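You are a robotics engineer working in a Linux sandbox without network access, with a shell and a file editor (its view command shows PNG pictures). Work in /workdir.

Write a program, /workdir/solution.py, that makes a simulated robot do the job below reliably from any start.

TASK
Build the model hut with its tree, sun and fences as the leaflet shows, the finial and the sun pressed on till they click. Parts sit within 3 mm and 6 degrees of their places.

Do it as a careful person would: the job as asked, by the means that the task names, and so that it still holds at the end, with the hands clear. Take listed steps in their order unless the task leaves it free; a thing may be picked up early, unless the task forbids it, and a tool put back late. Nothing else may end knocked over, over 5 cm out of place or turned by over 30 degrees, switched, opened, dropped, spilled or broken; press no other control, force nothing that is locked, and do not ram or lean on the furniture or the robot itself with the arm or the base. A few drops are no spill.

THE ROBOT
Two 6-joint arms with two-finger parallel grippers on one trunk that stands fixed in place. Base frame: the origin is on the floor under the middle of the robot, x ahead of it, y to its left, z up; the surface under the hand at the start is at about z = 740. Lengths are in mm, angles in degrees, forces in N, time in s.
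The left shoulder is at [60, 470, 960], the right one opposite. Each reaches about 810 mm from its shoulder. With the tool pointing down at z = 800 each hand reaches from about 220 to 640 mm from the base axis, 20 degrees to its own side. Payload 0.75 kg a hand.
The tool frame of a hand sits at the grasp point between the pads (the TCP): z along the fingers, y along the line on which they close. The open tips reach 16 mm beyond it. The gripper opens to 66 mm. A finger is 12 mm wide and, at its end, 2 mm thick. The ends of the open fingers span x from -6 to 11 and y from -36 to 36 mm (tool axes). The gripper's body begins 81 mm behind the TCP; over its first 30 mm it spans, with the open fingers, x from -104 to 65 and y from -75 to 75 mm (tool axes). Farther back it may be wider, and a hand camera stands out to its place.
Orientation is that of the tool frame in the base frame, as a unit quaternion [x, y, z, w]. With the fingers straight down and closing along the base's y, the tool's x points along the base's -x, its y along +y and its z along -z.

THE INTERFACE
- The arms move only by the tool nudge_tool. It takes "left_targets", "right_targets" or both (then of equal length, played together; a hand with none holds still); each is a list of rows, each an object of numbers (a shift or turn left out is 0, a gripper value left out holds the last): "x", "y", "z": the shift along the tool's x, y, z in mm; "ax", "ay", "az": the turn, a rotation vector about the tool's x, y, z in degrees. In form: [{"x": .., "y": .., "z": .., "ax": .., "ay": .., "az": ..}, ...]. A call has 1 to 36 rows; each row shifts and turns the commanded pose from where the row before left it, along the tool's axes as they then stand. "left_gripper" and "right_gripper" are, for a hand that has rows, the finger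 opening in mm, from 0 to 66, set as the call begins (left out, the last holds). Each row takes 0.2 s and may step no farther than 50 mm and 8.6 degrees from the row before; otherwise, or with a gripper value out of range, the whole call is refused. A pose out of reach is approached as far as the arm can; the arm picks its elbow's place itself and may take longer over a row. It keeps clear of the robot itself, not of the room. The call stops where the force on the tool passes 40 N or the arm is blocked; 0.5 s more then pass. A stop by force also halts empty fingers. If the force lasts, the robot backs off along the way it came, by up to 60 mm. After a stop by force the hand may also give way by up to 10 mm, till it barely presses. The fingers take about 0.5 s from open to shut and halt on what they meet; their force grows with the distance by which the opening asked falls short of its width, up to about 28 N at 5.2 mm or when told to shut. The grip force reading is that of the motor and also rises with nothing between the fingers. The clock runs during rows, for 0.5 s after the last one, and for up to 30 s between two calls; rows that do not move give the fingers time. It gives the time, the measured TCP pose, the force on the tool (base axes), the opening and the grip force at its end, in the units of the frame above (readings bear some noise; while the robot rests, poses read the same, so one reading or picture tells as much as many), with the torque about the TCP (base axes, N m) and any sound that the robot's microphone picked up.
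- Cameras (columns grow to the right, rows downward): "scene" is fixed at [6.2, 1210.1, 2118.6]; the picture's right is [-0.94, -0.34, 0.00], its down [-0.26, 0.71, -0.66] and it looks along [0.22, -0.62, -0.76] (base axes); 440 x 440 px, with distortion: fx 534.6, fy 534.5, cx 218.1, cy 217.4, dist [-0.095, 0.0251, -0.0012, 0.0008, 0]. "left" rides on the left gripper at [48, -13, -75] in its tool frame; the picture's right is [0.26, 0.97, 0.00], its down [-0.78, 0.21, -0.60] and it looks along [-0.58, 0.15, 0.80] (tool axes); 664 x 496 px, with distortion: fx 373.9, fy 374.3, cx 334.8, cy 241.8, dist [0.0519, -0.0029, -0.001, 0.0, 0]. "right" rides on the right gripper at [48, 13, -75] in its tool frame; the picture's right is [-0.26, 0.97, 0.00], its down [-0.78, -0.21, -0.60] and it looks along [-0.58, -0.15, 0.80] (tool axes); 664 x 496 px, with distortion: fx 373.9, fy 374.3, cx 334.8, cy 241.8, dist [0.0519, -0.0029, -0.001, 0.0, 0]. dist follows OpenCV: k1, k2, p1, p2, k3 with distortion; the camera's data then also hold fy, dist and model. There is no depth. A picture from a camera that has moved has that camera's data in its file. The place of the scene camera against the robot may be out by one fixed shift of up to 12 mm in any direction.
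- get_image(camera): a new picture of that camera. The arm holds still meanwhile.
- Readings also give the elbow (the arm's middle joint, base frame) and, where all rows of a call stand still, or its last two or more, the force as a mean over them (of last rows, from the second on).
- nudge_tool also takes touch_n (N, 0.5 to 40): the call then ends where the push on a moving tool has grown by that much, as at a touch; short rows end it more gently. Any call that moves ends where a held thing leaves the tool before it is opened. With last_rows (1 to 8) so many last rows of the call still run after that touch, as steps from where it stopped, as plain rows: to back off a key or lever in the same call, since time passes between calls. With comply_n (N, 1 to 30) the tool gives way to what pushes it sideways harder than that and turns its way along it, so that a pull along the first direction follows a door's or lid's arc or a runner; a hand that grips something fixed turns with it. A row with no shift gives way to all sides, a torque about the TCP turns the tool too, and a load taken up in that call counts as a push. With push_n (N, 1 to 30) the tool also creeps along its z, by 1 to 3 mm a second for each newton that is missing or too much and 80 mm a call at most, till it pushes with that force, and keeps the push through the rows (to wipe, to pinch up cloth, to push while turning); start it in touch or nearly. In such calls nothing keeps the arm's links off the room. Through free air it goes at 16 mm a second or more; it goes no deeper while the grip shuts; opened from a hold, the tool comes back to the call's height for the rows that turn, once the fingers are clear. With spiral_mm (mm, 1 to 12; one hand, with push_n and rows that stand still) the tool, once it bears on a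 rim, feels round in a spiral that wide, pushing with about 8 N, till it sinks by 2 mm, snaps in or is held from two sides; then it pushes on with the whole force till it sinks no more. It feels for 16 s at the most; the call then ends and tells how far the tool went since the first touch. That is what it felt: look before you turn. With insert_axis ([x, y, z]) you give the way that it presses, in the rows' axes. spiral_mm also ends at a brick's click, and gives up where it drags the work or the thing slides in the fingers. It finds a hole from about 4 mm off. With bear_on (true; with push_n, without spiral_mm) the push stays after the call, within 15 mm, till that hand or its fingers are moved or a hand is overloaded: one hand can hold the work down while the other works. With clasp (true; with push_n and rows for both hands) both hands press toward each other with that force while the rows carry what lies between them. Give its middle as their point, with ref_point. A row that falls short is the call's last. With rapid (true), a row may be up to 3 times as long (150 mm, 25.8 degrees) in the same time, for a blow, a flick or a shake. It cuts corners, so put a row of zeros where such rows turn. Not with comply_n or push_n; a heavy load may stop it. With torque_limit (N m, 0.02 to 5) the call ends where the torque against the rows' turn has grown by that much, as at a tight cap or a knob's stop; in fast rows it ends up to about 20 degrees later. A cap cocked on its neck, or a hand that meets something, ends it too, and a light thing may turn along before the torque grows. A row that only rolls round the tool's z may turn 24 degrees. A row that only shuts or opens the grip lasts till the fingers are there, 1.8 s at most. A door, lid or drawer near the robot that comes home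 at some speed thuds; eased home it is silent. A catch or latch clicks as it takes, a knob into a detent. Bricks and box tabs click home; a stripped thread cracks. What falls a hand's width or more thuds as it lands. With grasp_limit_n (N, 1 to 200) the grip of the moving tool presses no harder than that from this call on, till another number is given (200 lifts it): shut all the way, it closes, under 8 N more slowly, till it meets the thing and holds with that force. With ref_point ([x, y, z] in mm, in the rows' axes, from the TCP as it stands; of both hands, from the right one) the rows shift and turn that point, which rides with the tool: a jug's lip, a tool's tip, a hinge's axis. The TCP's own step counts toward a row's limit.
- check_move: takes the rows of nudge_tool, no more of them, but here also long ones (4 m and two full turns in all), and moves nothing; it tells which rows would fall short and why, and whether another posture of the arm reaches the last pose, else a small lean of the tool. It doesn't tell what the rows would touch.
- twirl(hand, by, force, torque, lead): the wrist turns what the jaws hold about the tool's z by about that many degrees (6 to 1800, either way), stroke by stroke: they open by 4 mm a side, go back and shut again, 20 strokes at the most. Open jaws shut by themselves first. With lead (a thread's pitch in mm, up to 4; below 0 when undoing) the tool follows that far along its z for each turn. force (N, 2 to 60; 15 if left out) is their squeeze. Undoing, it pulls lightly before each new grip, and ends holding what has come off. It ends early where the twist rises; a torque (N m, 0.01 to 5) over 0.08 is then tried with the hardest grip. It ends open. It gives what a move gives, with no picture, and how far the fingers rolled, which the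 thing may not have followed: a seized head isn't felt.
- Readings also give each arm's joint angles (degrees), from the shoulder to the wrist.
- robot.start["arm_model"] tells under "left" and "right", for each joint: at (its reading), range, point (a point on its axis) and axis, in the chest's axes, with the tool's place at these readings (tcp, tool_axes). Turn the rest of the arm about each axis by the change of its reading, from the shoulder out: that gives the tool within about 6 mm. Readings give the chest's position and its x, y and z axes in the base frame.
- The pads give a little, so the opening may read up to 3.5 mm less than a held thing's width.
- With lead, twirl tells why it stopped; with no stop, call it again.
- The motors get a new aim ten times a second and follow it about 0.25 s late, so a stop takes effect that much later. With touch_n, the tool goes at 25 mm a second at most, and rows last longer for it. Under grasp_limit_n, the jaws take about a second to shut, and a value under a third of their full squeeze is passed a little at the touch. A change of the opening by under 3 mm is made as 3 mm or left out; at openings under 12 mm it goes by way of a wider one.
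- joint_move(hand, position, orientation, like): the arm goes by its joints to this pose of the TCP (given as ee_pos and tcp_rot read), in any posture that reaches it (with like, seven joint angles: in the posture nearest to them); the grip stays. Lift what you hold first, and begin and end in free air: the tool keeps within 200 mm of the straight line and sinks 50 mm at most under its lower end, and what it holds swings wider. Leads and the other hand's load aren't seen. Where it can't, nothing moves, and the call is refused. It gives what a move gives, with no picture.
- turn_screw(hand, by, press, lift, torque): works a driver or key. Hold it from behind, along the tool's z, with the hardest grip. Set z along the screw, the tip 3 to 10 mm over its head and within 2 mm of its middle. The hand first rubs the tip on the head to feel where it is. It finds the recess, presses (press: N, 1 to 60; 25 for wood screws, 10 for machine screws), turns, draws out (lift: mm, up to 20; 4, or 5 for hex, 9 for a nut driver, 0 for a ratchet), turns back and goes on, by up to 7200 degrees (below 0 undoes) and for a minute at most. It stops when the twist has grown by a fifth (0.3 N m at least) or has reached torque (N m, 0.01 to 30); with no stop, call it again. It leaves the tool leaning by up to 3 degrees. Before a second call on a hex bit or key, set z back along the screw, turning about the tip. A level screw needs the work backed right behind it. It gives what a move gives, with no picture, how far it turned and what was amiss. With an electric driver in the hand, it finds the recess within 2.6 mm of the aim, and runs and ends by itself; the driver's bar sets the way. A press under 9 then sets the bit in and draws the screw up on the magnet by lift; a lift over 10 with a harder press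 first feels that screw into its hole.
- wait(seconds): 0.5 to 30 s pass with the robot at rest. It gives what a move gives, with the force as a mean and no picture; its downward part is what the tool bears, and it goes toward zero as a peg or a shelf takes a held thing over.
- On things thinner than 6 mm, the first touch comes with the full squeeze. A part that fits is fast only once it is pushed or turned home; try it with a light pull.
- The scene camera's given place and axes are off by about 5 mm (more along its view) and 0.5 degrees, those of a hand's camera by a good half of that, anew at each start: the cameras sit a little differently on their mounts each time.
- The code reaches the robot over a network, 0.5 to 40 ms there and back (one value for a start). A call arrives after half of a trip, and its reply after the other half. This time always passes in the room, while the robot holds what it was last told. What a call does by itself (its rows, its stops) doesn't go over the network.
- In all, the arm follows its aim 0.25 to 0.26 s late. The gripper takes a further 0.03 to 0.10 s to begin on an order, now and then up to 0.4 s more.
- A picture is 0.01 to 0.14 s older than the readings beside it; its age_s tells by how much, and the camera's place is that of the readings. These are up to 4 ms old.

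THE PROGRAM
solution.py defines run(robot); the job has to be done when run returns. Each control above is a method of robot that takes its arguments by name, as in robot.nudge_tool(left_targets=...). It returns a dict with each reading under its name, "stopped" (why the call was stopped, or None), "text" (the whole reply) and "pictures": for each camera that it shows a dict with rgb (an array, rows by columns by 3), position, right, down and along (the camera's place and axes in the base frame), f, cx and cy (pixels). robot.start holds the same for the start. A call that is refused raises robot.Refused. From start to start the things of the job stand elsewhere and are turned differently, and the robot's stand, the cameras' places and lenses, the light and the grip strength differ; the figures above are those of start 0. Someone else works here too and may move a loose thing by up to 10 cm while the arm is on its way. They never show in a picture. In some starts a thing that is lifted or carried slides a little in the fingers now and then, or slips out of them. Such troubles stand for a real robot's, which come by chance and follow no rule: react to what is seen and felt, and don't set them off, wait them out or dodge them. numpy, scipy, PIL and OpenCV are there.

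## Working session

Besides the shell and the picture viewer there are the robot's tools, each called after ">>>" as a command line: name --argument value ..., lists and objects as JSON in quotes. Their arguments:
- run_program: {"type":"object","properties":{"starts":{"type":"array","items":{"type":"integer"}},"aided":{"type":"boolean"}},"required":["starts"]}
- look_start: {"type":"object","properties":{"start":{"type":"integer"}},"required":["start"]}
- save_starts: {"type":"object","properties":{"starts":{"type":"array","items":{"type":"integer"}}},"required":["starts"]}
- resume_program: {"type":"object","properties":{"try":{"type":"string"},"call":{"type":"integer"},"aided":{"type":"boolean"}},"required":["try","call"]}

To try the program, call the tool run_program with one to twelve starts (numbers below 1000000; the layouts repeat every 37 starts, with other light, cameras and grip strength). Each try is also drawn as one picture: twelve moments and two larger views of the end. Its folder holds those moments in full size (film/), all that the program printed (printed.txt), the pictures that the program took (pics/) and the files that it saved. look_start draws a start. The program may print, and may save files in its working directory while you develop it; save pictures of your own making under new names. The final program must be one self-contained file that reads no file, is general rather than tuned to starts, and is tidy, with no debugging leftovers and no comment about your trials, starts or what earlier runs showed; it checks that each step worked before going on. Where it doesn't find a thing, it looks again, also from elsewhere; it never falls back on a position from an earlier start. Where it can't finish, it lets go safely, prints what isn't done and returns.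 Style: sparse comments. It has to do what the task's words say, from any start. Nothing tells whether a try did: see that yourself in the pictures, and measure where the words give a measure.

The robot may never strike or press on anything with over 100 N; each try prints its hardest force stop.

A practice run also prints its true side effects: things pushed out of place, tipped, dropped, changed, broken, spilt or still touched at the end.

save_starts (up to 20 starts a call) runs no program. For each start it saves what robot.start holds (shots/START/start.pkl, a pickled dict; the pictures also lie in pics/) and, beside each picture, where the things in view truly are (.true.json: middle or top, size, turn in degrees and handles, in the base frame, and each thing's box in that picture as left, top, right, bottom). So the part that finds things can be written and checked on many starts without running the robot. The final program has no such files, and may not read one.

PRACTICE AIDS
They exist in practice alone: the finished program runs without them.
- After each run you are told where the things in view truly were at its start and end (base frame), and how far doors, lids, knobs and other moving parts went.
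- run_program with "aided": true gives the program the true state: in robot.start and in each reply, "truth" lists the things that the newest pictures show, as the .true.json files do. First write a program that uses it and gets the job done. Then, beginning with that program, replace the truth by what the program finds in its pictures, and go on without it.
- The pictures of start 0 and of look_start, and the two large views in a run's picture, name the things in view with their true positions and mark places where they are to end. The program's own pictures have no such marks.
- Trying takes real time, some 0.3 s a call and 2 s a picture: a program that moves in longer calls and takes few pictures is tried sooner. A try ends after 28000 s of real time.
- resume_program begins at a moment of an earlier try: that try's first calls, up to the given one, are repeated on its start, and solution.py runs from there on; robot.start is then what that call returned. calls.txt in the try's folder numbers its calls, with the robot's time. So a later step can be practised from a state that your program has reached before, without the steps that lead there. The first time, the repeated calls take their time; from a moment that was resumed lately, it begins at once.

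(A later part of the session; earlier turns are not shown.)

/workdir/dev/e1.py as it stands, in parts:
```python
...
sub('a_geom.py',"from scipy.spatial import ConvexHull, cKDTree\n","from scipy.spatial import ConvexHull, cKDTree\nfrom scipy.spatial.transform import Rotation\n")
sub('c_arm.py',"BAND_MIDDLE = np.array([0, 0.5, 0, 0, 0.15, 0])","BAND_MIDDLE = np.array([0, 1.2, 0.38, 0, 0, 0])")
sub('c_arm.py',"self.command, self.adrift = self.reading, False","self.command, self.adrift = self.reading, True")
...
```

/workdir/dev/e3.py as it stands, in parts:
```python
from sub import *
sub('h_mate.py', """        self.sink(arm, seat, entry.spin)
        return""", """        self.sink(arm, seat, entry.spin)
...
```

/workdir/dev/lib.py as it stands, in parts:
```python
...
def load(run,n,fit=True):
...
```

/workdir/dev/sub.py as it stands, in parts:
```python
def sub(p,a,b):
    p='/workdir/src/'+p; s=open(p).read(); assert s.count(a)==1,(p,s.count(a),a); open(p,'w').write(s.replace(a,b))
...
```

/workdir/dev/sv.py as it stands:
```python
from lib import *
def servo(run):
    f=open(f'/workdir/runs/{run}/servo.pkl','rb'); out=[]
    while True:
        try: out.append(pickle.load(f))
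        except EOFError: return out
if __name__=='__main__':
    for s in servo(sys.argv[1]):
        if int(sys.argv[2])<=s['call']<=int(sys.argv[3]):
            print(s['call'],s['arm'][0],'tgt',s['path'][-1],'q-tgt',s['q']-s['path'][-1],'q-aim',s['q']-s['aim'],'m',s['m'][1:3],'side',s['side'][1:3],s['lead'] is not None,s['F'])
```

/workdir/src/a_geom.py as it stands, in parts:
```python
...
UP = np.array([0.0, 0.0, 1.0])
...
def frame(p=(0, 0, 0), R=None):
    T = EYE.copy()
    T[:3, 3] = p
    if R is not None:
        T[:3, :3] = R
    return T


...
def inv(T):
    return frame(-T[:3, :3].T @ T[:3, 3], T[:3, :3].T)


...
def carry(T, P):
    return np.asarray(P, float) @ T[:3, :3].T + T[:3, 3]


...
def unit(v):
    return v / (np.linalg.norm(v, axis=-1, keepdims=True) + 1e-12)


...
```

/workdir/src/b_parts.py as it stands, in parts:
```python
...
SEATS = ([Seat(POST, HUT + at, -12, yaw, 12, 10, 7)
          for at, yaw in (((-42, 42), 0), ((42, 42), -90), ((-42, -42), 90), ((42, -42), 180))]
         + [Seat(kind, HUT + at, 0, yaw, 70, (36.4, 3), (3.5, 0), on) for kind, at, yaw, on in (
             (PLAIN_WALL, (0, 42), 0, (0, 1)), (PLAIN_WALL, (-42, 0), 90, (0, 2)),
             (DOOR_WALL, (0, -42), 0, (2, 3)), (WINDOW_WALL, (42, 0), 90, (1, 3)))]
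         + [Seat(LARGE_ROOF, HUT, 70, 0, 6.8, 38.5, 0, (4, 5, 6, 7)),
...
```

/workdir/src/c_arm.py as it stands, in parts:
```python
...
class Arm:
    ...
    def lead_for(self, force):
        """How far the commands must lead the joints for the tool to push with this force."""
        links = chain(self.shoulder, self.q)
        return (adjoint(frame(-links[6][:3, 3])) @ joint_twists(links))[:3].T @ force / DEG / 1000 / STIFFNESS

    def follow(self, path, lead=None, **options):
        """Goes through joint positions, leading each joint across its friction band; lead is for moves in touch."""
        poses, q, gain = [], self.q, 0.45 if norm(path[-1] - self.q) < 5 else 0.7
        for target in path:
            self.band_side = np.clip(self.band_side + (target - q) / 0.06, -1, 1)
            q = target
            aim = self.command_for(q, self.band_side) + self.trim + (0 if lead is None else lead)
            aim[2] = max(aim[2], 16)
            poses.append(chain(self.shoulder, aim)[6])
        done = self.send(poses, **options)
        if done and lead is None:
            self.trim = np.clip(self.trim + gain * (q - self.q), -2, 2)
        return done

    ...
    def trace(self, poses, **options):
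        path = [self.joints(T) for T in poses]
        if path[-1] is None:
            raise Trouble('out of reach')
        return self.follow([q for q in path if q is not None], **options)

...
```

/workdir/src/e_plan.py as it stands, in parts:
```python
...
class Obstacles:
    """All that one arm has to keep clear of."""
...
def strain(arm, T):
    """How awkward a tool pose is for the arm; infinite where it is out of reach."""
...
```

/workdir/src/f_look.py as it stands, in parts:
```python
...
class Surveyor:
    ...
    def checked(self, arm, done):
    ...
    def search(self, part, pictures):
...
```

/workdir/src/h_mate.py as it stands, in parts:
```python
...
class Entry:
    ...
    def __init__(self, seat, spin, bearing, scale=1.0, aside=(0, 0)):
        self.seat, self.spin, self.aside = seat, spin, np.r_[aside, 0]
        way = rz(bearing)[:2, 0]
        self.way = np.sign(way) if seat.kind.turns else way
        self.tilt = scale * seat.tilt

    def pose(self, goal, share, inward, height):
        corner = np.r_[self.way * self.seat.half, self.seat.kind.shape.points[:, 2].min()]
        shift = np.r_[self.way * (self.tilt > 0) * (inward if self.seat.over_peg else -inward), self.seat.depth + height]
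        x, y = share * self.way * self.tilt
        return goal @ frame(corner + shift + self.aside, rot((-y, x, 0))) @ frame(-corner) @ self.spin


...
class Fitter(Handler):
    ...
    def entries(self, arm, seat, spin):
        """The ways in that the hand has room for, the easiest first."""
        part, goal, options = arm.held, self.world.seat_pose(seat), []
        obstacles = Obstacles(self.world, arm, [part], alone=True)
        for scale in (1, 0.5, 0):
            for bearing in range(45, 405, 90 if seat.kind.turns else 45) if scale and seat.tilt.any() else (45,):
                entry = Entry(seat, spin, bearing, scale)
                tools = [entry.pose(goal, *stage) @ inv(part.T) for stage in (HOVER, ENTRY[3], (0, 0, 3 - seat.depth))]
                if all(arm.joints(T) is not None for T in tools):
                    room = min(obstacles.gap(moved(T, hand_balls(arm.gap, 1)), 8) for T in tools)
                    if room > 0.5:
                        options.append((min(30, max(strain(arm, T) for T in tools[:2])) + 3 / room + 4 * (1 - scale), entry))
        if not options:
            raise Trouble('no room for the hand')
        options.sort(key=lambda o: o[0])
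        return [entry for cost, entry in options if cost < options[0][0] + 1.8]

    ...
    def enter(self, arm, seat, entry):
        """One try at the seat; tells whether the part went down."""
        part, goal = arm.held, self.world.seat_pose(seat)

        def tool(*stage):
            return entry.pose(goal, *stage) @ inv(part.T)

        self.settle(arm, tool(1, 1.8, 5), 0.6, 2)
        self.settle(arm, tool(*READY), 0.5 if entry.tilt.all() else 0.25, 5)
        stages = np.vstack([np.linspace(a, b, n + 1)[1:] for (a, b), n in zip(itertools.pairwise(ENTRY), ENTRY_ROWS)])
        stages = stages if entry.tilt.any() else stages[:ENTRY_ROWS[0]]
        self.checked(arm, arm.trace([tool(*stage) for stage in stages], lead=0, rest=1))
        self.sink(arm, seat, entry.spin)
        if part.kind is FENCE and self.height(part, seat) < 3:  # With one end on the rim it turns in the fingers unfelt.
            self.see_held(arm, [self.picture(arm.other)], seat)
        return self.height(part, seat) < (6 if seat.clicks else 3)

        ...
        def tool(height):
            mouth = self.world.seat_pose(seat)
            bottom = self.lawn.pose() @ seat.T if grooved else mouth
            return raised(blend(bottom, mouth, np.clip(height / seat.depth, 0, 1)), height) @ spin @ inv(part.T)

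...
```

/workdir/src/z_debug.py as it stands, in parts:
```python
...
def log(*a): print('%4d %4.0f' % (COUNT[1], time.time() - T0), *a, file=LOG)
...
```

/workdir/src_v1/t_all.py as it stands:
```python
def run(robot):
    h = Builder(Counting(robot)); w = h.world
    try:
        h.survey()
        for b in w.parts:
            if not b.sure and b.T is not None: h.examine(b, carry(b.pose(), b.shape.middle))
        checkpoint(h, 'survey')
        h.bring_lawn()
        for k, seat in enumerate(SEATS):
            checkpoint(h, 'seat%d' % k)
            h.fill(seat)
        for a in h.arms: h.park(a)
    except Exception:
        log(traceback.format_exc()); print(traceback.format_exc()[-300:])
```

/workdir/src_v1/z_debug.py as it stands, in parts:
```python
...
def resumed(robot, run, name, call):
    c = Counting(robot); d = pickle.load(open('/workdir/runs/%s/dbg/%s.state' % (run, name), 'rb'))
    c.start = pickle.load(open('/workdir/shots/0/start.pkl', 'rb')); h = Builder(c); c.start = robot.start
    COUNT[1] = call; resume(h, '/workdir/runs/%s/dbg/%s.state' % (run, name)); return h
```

```bash
cd /workdir; cat dev/sv7.py; cat dev/fen.py; cat dev/lib.py | head -40
```

```text
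from sv import *
import re
for b in sys.argv[1:]:
    rows=[];fails={};tot={};ready=[]
    for run in sorted(glob.glob('/workdir/runs/%s_*'%b)):
        for s in servo(os.path.basename(run)):
            if s['lead'] is None and s['rest'] and s['done']:
                sh=np.array([60,470*(1 if s['arm']=='left' else -1),960.])
                e=chain(sh,s['q'])[6][:3,3]-chain(sh,s['path'][-1])[6][:3,3]
                rows.append((*np.abs(s['q']-s['path'][-1]),norm(e[:2]),abs(e[2]),norm(s['path'][-1]-s['q0'])))
        prev=None
        L=[l for l in open(run+'/log.txt') if '   pic' not in l]
        for l in L:
            m=re.search(r'ENTER (\w+) (\w+)',l)
            if m: tot[m[1]]=tot.get(m[1],0)+1; fails[m[1]]=fails.get(m[1],0)+(m[2]=='False')
    R=np.array(rows); print(b,len(R),{k:'%d/%d'%(fails[k],tot[k]) for k in tot if fails[k]})
    for lo,hi in ((0,0.5),(0.5,1.5),(1.5,5),(5,15),(15,999)):
        m=(R[:,8]>=lo)&(R[:,8]<hi); print('   move',lo,hi,m.sum(),'med',np.median(R[m,:8],0),'p90',np.percentile(R[m,:8],90,axis=0))
import re,glob,collections
C=collections.Counter()
for run in sorted(glob.glob('/workdir/runs/0[23]*/log.txt')):
    if run.split('/')[-2][:3]<'026': continue
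    take=None;k=0;last=[]
    for l in open(run):
        if 'TAKE' in l:
            m=re.search(r'TAKE (.*) (left|right) cost (\S+) lean (\d+) \[(.*?)\]',l); take=m.groups(); k=0
        elif ' ENTER ' in l:
            m=re.search(r'ENTER (\S+) (True|False) \[(.*?)\] \[(.*?)\]',l)
            if m[1]=='fen':
                g=' '.join(take[4].split())
                C[('fen',k==0,'grip '+g,'way '+' '.join(m[3].split()),'tilt '+' '.join(m[4].split())),m[2]]+=1
            C[(m[1],k==0),m[2]]+=1
            k+=1
for key in sorted({k for k,_ in C},key=str): print(key,C[key,'True'],'ok',C[key,'False'],'fail')
import sys,pickle,glob,time,os; sys.path.insert(0,'/workdir/dev')
from mont import mont
for f in sorted(glob.glob('/workdir/src/[a-s]_*.py')): exec(compile(open(f).read(),f,'exec'))
np.set_printoptions(precision=2,suppress=True,linewidth=200)
class Fake:
    def __init__(s,start): s.start=start
def overlay(w,pic,bodies=None,scale=1,crop=None):
    im=cv2.resize(pic.rgb[:,:,::-1],None,fx=scale,fy=scale,interpolation=cv2.INTER_CUBIC)
    for b in (w.known() if bodies is None else bodies):
        for u,v in (w.marks(pic,b,w.screens(pic,w.known())).uv+.5)*scale-.5: cv2.circle(im,(int(round(u*4)),int(round(v*4))),3,(255,0,255),-1,cv2.LINE_AA,2)
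    return im if crop is None else im[crop[1]*scale:crop[3]*scale,crop[0]*scale:crop[2]*scale]
def names(sup): return ' '.join('%s:%.2f'%(b.kind.name,v) for b,v in sup.items())
def pose_str(T): return '%s yaw %.1f tilt %.1f'%(T[:3,3].round(1),heading(T[:3,0]),angle(T[:3,2],UP))
_z=open('/workdir/src/z_debug.py').read()
exec(_z[_z.index('def dump'):_z.index('class Counting')])
def load(run,n,fit=True):
    d=pickle.load(open(f'/workdir/runs/{run}/dbg/{n:03d}.pkl','rb'))
    if d['data']['rgb'].ndim<3: d['data']['rgb']=cv2.imdecode(d['data']['rgb'],1)
    st={**d['state']['arms'][0]['reply'],'pictures':{'left':d['data'],'right':d['data']}}
    w=World(Fake(st)); undump(w,d['state']); w.cov=w.cov.astype(float); arm=w.arms[d['side']=='right']; p=Picture(arm,d['data'])
    f=f'/workdir/runs/{run}/dbg/{n:03d}.fit'
    if fit and os.path.exists(f):
        F=pickle.load(open(f,'rb'))
        for b,T in zip(w.bodies,F): b.parent,b.T=None,T
        p.pose=lambda: F[-2]
    return w,p
```

```bash
cd /workdir; python - <<'E'
import glob,re,collections
T=collections.defaultdict(list)
for f in sorted(glob.glob('runs/04[1-9]_*/log.txt')+glob.glob('runs/039_*/log.txt')+glob.glob('runs/05*/log.txt')):
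    cur=None
    for l in open(f):
        m=re.search(r'TAKE fence (\w+) cost (\S+) lean (\d+) \[\s*(\S+)\s+(\S+)\s+(\S+)\s*\] (\d+)',l)
        if m: cur=[abs(float(m[4])),int(m[7]),int(m[3])]; n=0; T[(cur[0],cur[1])].append([])
        elif 'ENTER fen' in l and cur: T[(cur[0],cur[1])][-1].append('True' in l)
for k,v in T.items():
    v=[x for x in v if x]
    print(k,len(v),'first ok',sum(x[0] for x in v),'all entries',sum(map(len,v)),'ok',sum(map(sum,v)),'never',sum(not any(x) for x in v))
E
```

```text
(8.5, 6) 46 first ok 28 all entries 63 ok 40 never 6
(25.5, 6) 55 first ok 42 all entries 76 ok 52 never 3
(0.0, 62) 8 first ok 6 all entries 10 ok 8 never 0
```

```bash
cd /workdir; cat > dev/a_tmp.py <<'E'
import glob,re,collections,numpy as np
np.set_printoptions(precision=2,suppress=True,linewidth=200)
rows=collections.defaultdict(list)
vec=lambda s: np.array(s.split(),float)
for f in sorted(glob.glob('/workdir/runs/04[1-9]_*/log.txt')+glob.glob('/workdir/runs/039_*/log.txt')+glob.glob('/workdir/runs/05*/log.txt')):
    ats=[]
    for l in open(f):
        m=re.search(r' at \[(.*?)\] err \[(.*?)\] F \[(.*?)\]',l)
        if m: ats.append((vec(m[1]),vec(m[2]),vec(m[3].replace(',',' '))))
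        m=re.search(r'ENTER (\w+) (\w+) \[(.*?)\] \[(.*?)\] \[(.*?)\]',l)
        if m:
            way,tilt=vec(m[3]),vec(m[4])
            if tilt.all():
                # first sample that is upright = after the entry trace
                k=next((i for i,a in enumerate(ats) if np.abs(a[0][3:5]).max()<2.2),None)
                if k:
                    rows[m[1]].append((m[2]=='True',k,*(ats[k-1][1]*np.r_[np.sign(way),1]),*(ats[k][0][:3]*np.r_[np.sign(way),1]),f.split('/')[-2],int(l.split()[0])))
            ats=[]
for kind,R in rows.items():
    A=np.array([r[:8] for r in R],float); ok=A[:,0]>0; e=np.hypot(A[:,2],A[:,3])
    print(kind,len(A),'ok',ok.mean().round(2),'settles',A[:,1].mean().round(1))
    for lo,hi in ((0,.3),(.3,.5),(.5,.8),(.8,1.2),(1.2,9)):
        m=(e>=lo)&(e<hi); print('  err',lo,hi,m.sum(),ok[m].mean().round(2) if m.any() else '')
    for j,n in ((2,'x'),(3,'y'),(4,'z')):
        print('  ',n,[('%.1f..%.1f'%(lo,hi),int(((A[:,j]>=lo)&(A[:,j]<hi)).sum()),round(float(ok[(A[:,j]>=lo)&(A[:,j]<hi)].mean()),2)) for lo,hi in ((-9,-.5),(-.5,-.15),(-.15,.15),(.15,.5),(.5,9)) if ((A[:,j]>=lo)&(A[:,j]<hi)).any()])
    if kind=='fen':
        print('  ok ends',np.percentile(A[ok,5:8],(10,50,90),axis=0))
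        for r in R:
            if not r[0]: print('    ',r[1],np.array(r[2:8]),r[8],r[9])
E
python dev/a_tmp.py
```

```text
pos 232 ok 0.9 settles 5.7
  err 0 0.3 51 0.9
  err 0.3 0.5 59 0.88
  err 0.5 0.8 48 0.92
  err 0.8 1.2 37 0.89
  err 1.2 9 37 0.89
   x [('-9.0..-0.5', 41, 0.98), ('-0.5..-0.1', 48, 0.88), ('-0.1..0.1', 60, 0.87), ('0.1..0.5', 44, 0.91), ('0.5..9.0', 39, 0.87)]
   y [('-9.0..-0.5', 34, 0.91), ('-0.5..-0.1', 50, 0.9), ('-0.1..0.1', 62, 0.89), ('0.1..0.5', 54, 0.93), ('0.5..9.0', 32, 0.84)]
   z [('-9.0..-0.5', 53, 0.92), ('-0.5..-0.1', 50, 0.92), ('-0.1..0.1', 49, 0.88), ('0.1..0.5', 34, 0.88), ('0.5..9.0', 46, 0.87)]
pol 52 ok 1.0 settles 5.0
  err 0 0.3 18 1.0
  err 0.3 0.5 12 1.0
  err 0.5 0.8 12 1.0
  err 0.8 1.2 7 1.0
  err 1.2 9 3 1.0
   x [('-9.0..-0.5', 5, 1.0), ('-0.5..-0.1', 7, 1.0), ('-0.1..0.1', 27, 1.0), ('0.1..0.5', 9, 1.0), ('0.5..9.0', 4, 1.0)]
   y [('-9.0..-0.5', 7, 1.0), ('-0.5..-0.1', 10, 1.0), ('-0.1..0.1', 14, 1.0), ('0.1..0.5', 13, 1.0), ('0.5..9.0', 8, 1.0)]
   z [('-9.0..-0.5', 7, 1.0), ('-0.5..-0.1', 8, 1.0), ('-0.1..0.1', 14, 1.0), ('0.1..0.5', 9, 1.0), ('0.5..9.0', 14, 1.0)]
tru 52 ok 0.98 settles 5.5
  err 0 0.3 9 1.0
  err 0.3 0.5 16 1.0
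  err 0.5 0.8 13 0.92
  err 0.8 1.2 7 1.0
  err 1.2 9 7 1.0
   x [('-9.0..-0.5', 4, 1.0), ('-0.5..-0.1', 12, 1.0), ('-0.1..0.1', 17, 1.0), ('0.1..0.5', 9, 0.89), ('0.5..9.0', 10, 1.0)]
   y [('-9.0..-0.5', 7, 1.0), ('-0.5..-0.1', 12, 0.92), ('-0.1..0.1', 15, 1.0), ('0.1..0.5', 11, 1.0), ('0.5..9.0', 7, 1.0)]
   z [('-9.0..-0.5', 15, 1.0), ('-0.5..-0.1', 9, 1.0), ('-0.1..0.1', 7, 0.86), ('0.1..0.5', 8, 1.0), ('0.5..9.0', 13, 1.0)]
fen 149 ok 0.67 settles 5.6
  err 0 0.3 29 0.76
  err 0.3 0.5 37 0.65
  err 0.5 0.8 33 0.55
  err 0.8 1.2 22 0.73
  err 1.2 9 28 0.71
   x [('-9.0..-0.5', 25, 0.76), ('-0.5..-0.1', 30, 0.6), ('-0.1..0.1', 38, 0.76), ('0.1..0.5', 33, 0.64), ('0.5..9.0', 23, 0.57)]
   y [('-9.0..-0.5', 29, 0.59), ('-0.5..-0.1', 28, 0.61), ('-0.1..0.1', 38, 0.58), ('0.1..0.5', 34, 0.76), ('0.5..9.0', 20, 0.9)]
   z [('-9.0..-0.5', 25, 0.72), ('-0.5..-0.1', 29, 0.72), ('-0.1..0.1', 29, 0.62), ('0.1..0.5', 20, 0.7), ('0.5..9.0', 46, 0.63)]
  ok ends [[-1.13 -0.51  2.34]
 [ 0.04  0.17  4.21]
 [ 1.42  1.12  6.14]]
     7 [-0.28  0.42  1.3  -1.31  0.63  8.88] 039_start45 719
     3 [ 0.39  0.12  0.46 -0.48  0.23  8.75] 039_start45 774
     7 [-0.33 -0.53  0.1  -1.33  0.55  8.62] 039_start45 795
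     3 [-0.45 -0.27  0.1  -1.33  0.53  9.23] 039_start45 873
     5 [ 0.23  0.26 -0.06 -0.31  1.43 10.08] 039_start45 886
     7 [ 0.91 -0.18 -0.34  2.48  5.27 10.67] 039_start45 901
     7 [ 0.89 -0.82 -2.66 -1.91  1.01  8.85] 039_start45 916
     7 [-0.29 -0.01 -0.47  4.07 -2.3   9.55] 039_start47 827
     7 [-0.72 -0.05  0.53 -2.55  1.8   9.83] 039_start48 960
     7 [ 0.41  0.36 -0.75 -2.82  0.43 10.16] 039_start48 975
     7 [ 0.14  0.95  1.16  1.15 -2.28 10.98] 039_start48 990
     7 [-0.7  -0.13  0.99  2.34 -1.8   9.79] 039_start50 834
     4 [ 0.   -0.55  0.37  3.13  0.5   5.38] 039_start54 736
     3 [-0.33 -0.05  0.71  3.69 -1.06  9.67] 039_start54 793
     5 [ 0.16 -0.26 -0.03  2.73 -2.55 10.43] 039_start57 841
     5 [ 0.33 -0.3  -0.02 -1.89 -1.51  9.68] 039_start71 722
     3 [ 0.11 -0.39  0.23  2.29 -1.99 10.51] 041_start74 826
     2 [ 0.48  0.1  -0.04  2.24 -1.8  10.36] 041_start74 836
     4 [ 0.35 -0.06 -0.18  2.38 -2.41 10.29] 041_start75 747
     7 [ 0.47 -1.44  1.45  1.73 -1.57 11.02] 041_start77 1086
     6 [ 0.66  0.74  0.31  2.05 -0.97 10.1 ] 041_start78 809
     7 [-2.15 -0.92  0.66 -1.01  0.79  9.19] 041_start79 803
     5 [-0.31  0.3  -0.29  4.92 -0.55 10.4 ] 041_start79 816
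     7 [-0.39 -0.5   0.13  2.18 -3.33  9.51] 041_start79 857
     7 [-0.31 -0.45 -0.36  3.11 -1.08  9.72] 041_start81 814
     7 [ 0.4  -0.31 -0.27  1.77 -3.22 10.47] 043_start77 1032
     5 [-0.19  0.13 -0.72  4.24 -1.    9.63] 043_start86 837
     3 [-0.65  0.21 -0.16  3.23 -2.37 10.32] 043_start90 952
     7 [-0.24 -0.03  0.24  2.14 -2.87  9.8 ] 047_start90 778
     7 [ 0.08 -0.59  1.19 -1.95 -1.41 10.18] 047_start90 794
     4 [ 0.45 -0.06 -0.26 -2.58  0.93  9.42] 047_start90 807
     4 [-0.41 -0.41  0.09  2.98 -3.22  9.61] 047_start92 823
     7 [-0.4   0.01  1.4  -0.79  0.79  6.38] 047_start94 830
     7 [-0.54 -0.72  1.17  2.16 -1.77 10.38] 047_start94 846
     7 [ 0.83 -0.83  0.91  1.87 -2.74 10.76] 047_start94 862
     4 [ 0.37  0.01 -0.6   0.07 -0.29  6.98] 047_start97 763
     3 [ 0.19 -0.15  0.23  1.46  0.16  5.32] 047_start97 872
     7 [ 2.04  0.    1.44  2.64 -2.15 10.56] 047_start99 978
     5 [ 0.1   0.1   0.58 -3.57  4.79 10.33] 047_start99 992
     7 [-0.58  0.33 -0.92  2.01 -2.43 10.37] 049_start101 928
     6 [-0.07  0.21 -0.09  1.76 -2.93 10.29] 049_start101 943
     2 [-0.06 -0.15 -0.02  3.14 -1.88 10.29] 049_start106 951
     7 [ 1.49 -0.52  1.02  3.47 -1.46 10.18] 049_start106 967
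     6 [ 2.67  0.33  0.82  1.38 -1.3  10.05] 049_start106 1014
     7 [ 0.94 -0.9  -0.1  -1.96 -0.18  3.99] 049_start107 905
     7 [ 0.86 -0.19  0.52  0.28 -0.06  2.86] 049_start108 835
     7 [-0.13 -0.65  1.13  1.6  -1.42  5.67] 050_start104 1232
     7 [ 0.97 -1.73 -2.14 -0.99  4.35 12.3 ] 050_start104 1248
     7 [-0.04 -0.4  -1.26  0.73  3.3  10.15] 050_start104 1358
```

```bash
cd /workdir; cat > dev/a_tmp.py <<'E'
from lib import *
import re,collections
rows=collections.defaultdict(list)
vec=lambda s: np.array(s.split(),float)
for f in sorted(glob.glob('/workdir/runs/04[1-9]_*/log.txt')+glob.glob('/workdir/runs/03[179]_*/log.txt')+glob.glob('/workdir/runs/05*/log.txt')):
    ats=[]; d=os.path.dirname(f)
    for l in open(f):
        m=re.search(r'CHECKPOINT seat(\d+) call (\d+)',l)
        if m:
            st=pickle.load(open(d+'/dbg/%s.state'%m[2],'rb')); S=st['bodies'][0][1]@SEATS[int(m[1])].T
        m=re.search(r'TAKE .* (left|right) cost',l)
        if m: sh=np.array([60,470 if m[1]=='left' else -470,960.])
        m=re.search(r' at \[(.*?)\] err \[(.*?)\] F \[(.*?)\]',l)
        if m: ats.append((vec(m[1]),vec(m[2]),vec(m[3].replace(',',' '))))
        m=re.search(r'ENTER (\w+) (\w+) \[(.*?)\] \[(.*?)\] \[(.*?)\]',l)
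        if m:
            way,tilt=vec(m[3]),vec(m[4])
            if tilt.any():
                k=next((i for i,a in enumerate(ats) if np.abs(a[0][3:5]).max()<2.2),None)
                if k:
                    rad=unit((S[:3,:3].T@(S[:3,3]-sh))[:2])*np.sign(way)
                    rows[m[1]].append((m[2]=='True',*rad,*(ats[k][0][:3]*np.r_[np.sign(way),1])))
            ats=[]
for kind in ('pos','fen'):
    A=np.array(rows[kind],float); ok=A[:,0]>0; b=np.degrees(np.arctan2(A[:,2],A[:,1]))
    print(kind,len(A))
    for lo in range(-180,180,30):
        m=(b>=lo)&(b<lo+30)
        if m.any(): print('  radial bearing',lo,m.sum(),'ok %.2f'%ok[m].mean(),'end all',np.median(A[m,3:],0),'end failed',np.median(A[m&~ok,3:],0) if (m&~ok).any() else '')
E
cd dev; python a_tmp.py
```

```text
pos 275
  radial bearing -180 3 ok 1.00 end all [ 0.5  -0.04  5.03] end failed 
  radial bearing -150 110 ok 0.99 end all [0.42 0.45 5.8 ] end failed [-0.2   0.13 10.71]
  radial bearing -120 6 ok 0.83 end all [0.35 0.43 5.47] end failed [ 0.32 -0.15 11.09]
  radial bearing -90 9 ok 0.89 end all [0.63 0.23 5.16] end failed [ 0.63 -1.11 11.86]
  radial bearing -60 34 ok 0.68 end all [ 0.64 -0.03  6.21] end failed [ 2.   -1.9  11.89]
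  radial bearing 0 3 ok 1.00 end all [0.5  0.39 5.47] end failed 
  radial bearing 30 15 ok 0.93 end all [0.71 0.59 5.31] end failed [ 3.79  3.72 12.47]
  radial bearing 60 3 ok 1.00 end all [-0.18  1.66  4.54] end failed 
  radial bearing 90 7 ok 0.71 end all [-0.14  1.3   6.58] end failed [-2.32  2.83 12.33]
  radial bearing 120 62 ok 0.73 end all [-0.37  0.85  6.71] end failed [-2.03  1.93 12.27]
  radial bearing 150 23 ok 0.96 end all [0.23 0.58 6.05] end failed [-3.29  2.16 11.9 ]
fen 169
  radial bearing -180 18 ok 0.94 end all [0.28 0.62 4.3 ] end failed [-0.47 -1.05  9.93]
  radial bearing -150 37 ok 0.86 end all [-0.41  0.22  4.6 ] end failed [-1.89 -0.53  9.68]
  radial bearing -120 9 ok 1.00 end all [0.34 0.28 4.81] end failed 
  radial bearing -90 3 ok 1.00 end all [ 2.08 -0.23  7.64] end failed 
  radial bearing -60 45 ok 0.42 end all [ 1.6  -1.04  9.51] end failed [ 2.21 -2.07 10.29]
  radial bearing -30 12 ok 0.42 end all [ 1.81 -0.63  6.93] end failed [ 3.13 -1.    9.67]
  radial bearing 0 2 ok 1.00 end all [0.8  0.47 5.58] end failed 
  radial bearing 30 11 ok 0.91 end all [0.95 0.43 4.18] end failed [ 2.48  5.27 10.67]
  radial bearing 120 30 ok 0.57 end all [-0.69  0.45  5.81] end failed [-1.33  0.93  9.42]
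  radial bearing 150 2 ok 1.00 end all [-0.7  -0.01  8.21] end failed 
```

```bash
cd /workdir; rm -rf src_bak_050; cp -r src src_bak_050; cd dev; cat > e_tmp.py <<'E'
from sub import *
sub('c_arm.py', """    def follow(self, path, lead=None""", '''    def give(self, point):
        """How a point that rides with the tool gives way, for each mm that it is pushed up."""
        shift = carry(self.pose(self.q + self.lead_for(UP)) @ inv(self.pose()), point) - point
        return shift / shift[2]

    def follow(self, path, lead=None''')
sub('h_mate.py', """        self.tilt = scale * seat.tilt
""", """        self.tilt = scale * seat.tilt
        self.across = unit(np.array([self.way[1], -self.way[0], 0])) * self.tilt.all()
""")
sub('h_mate.py', """        obstacles = Obstacles(self.world, arm, [part], alone=True)
        for scale in (1, 0.5, 0):""", """        obstacles, outward = Obstacles(self.world, arm, [part], alone=True), unit(carry(inv(goal), arm.shoulder) * (-1, -1, 0))
        for scale in (1, 0.5, 0):""")
sub('h_mate.py', """                        options.append((min(30, max(strain(arm, T) for T in tools[:2])) + 3 / room + 4 * (1 - scale), entry))
""", """                        cost = min(30, max(strain(arm, T) for T in tools[:2])) + 3 / room + 4 * (1 - scale)
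                        options.append((cost + 1.5 * abs(entry.across @ outward), entry))
""")
sub('h_mate.py', """        self.checked(arm, arm.trace([tool(*stage) for stage in stages], lead=0, rest=1))
""", """        # Pressed on the rim, the soft arm drifts outward; the part of that which lies across the way in is steered against.
        across = goal[:3, :3] @ entry.across
        drift = across * (across @ arm.give(carry(goal, seat.depth * UP)))
        poses = [frame(np.clip(stage[2] + 1, -3.5, 0) * drift) @ tool(*stage) for stage in stages]
        self.checked(arm, arm.trace(poses, lead=0, rest=1))
""")
E
python e_tmp.py; cat > a_tmp.py <<'E'
from lib import *
for run,n in (('050_start104',48),('050_start104',40),('049_start101',None)):
    if n is None: continue
    w,p=load(run,n)
    for a in w.arms:
        if a.held: print(a.side,a.pose()[:3,3],a.give(a.held.pose()[:3,3]), a.pose()[:3,3]-a.shoulder)
E
python a_tmp.py; cd ..; dev/b.sh t_all.py
```

```text
left [387.39  19.47 831.15] [ 0.32 -0.38  1.  ] [ 327.39 -450.53 -128.85]
left [413.99 166.5  831.03] [ 0.3  -0.34  1.  ] [ 353.99 -303.5  -128.97]
built
```

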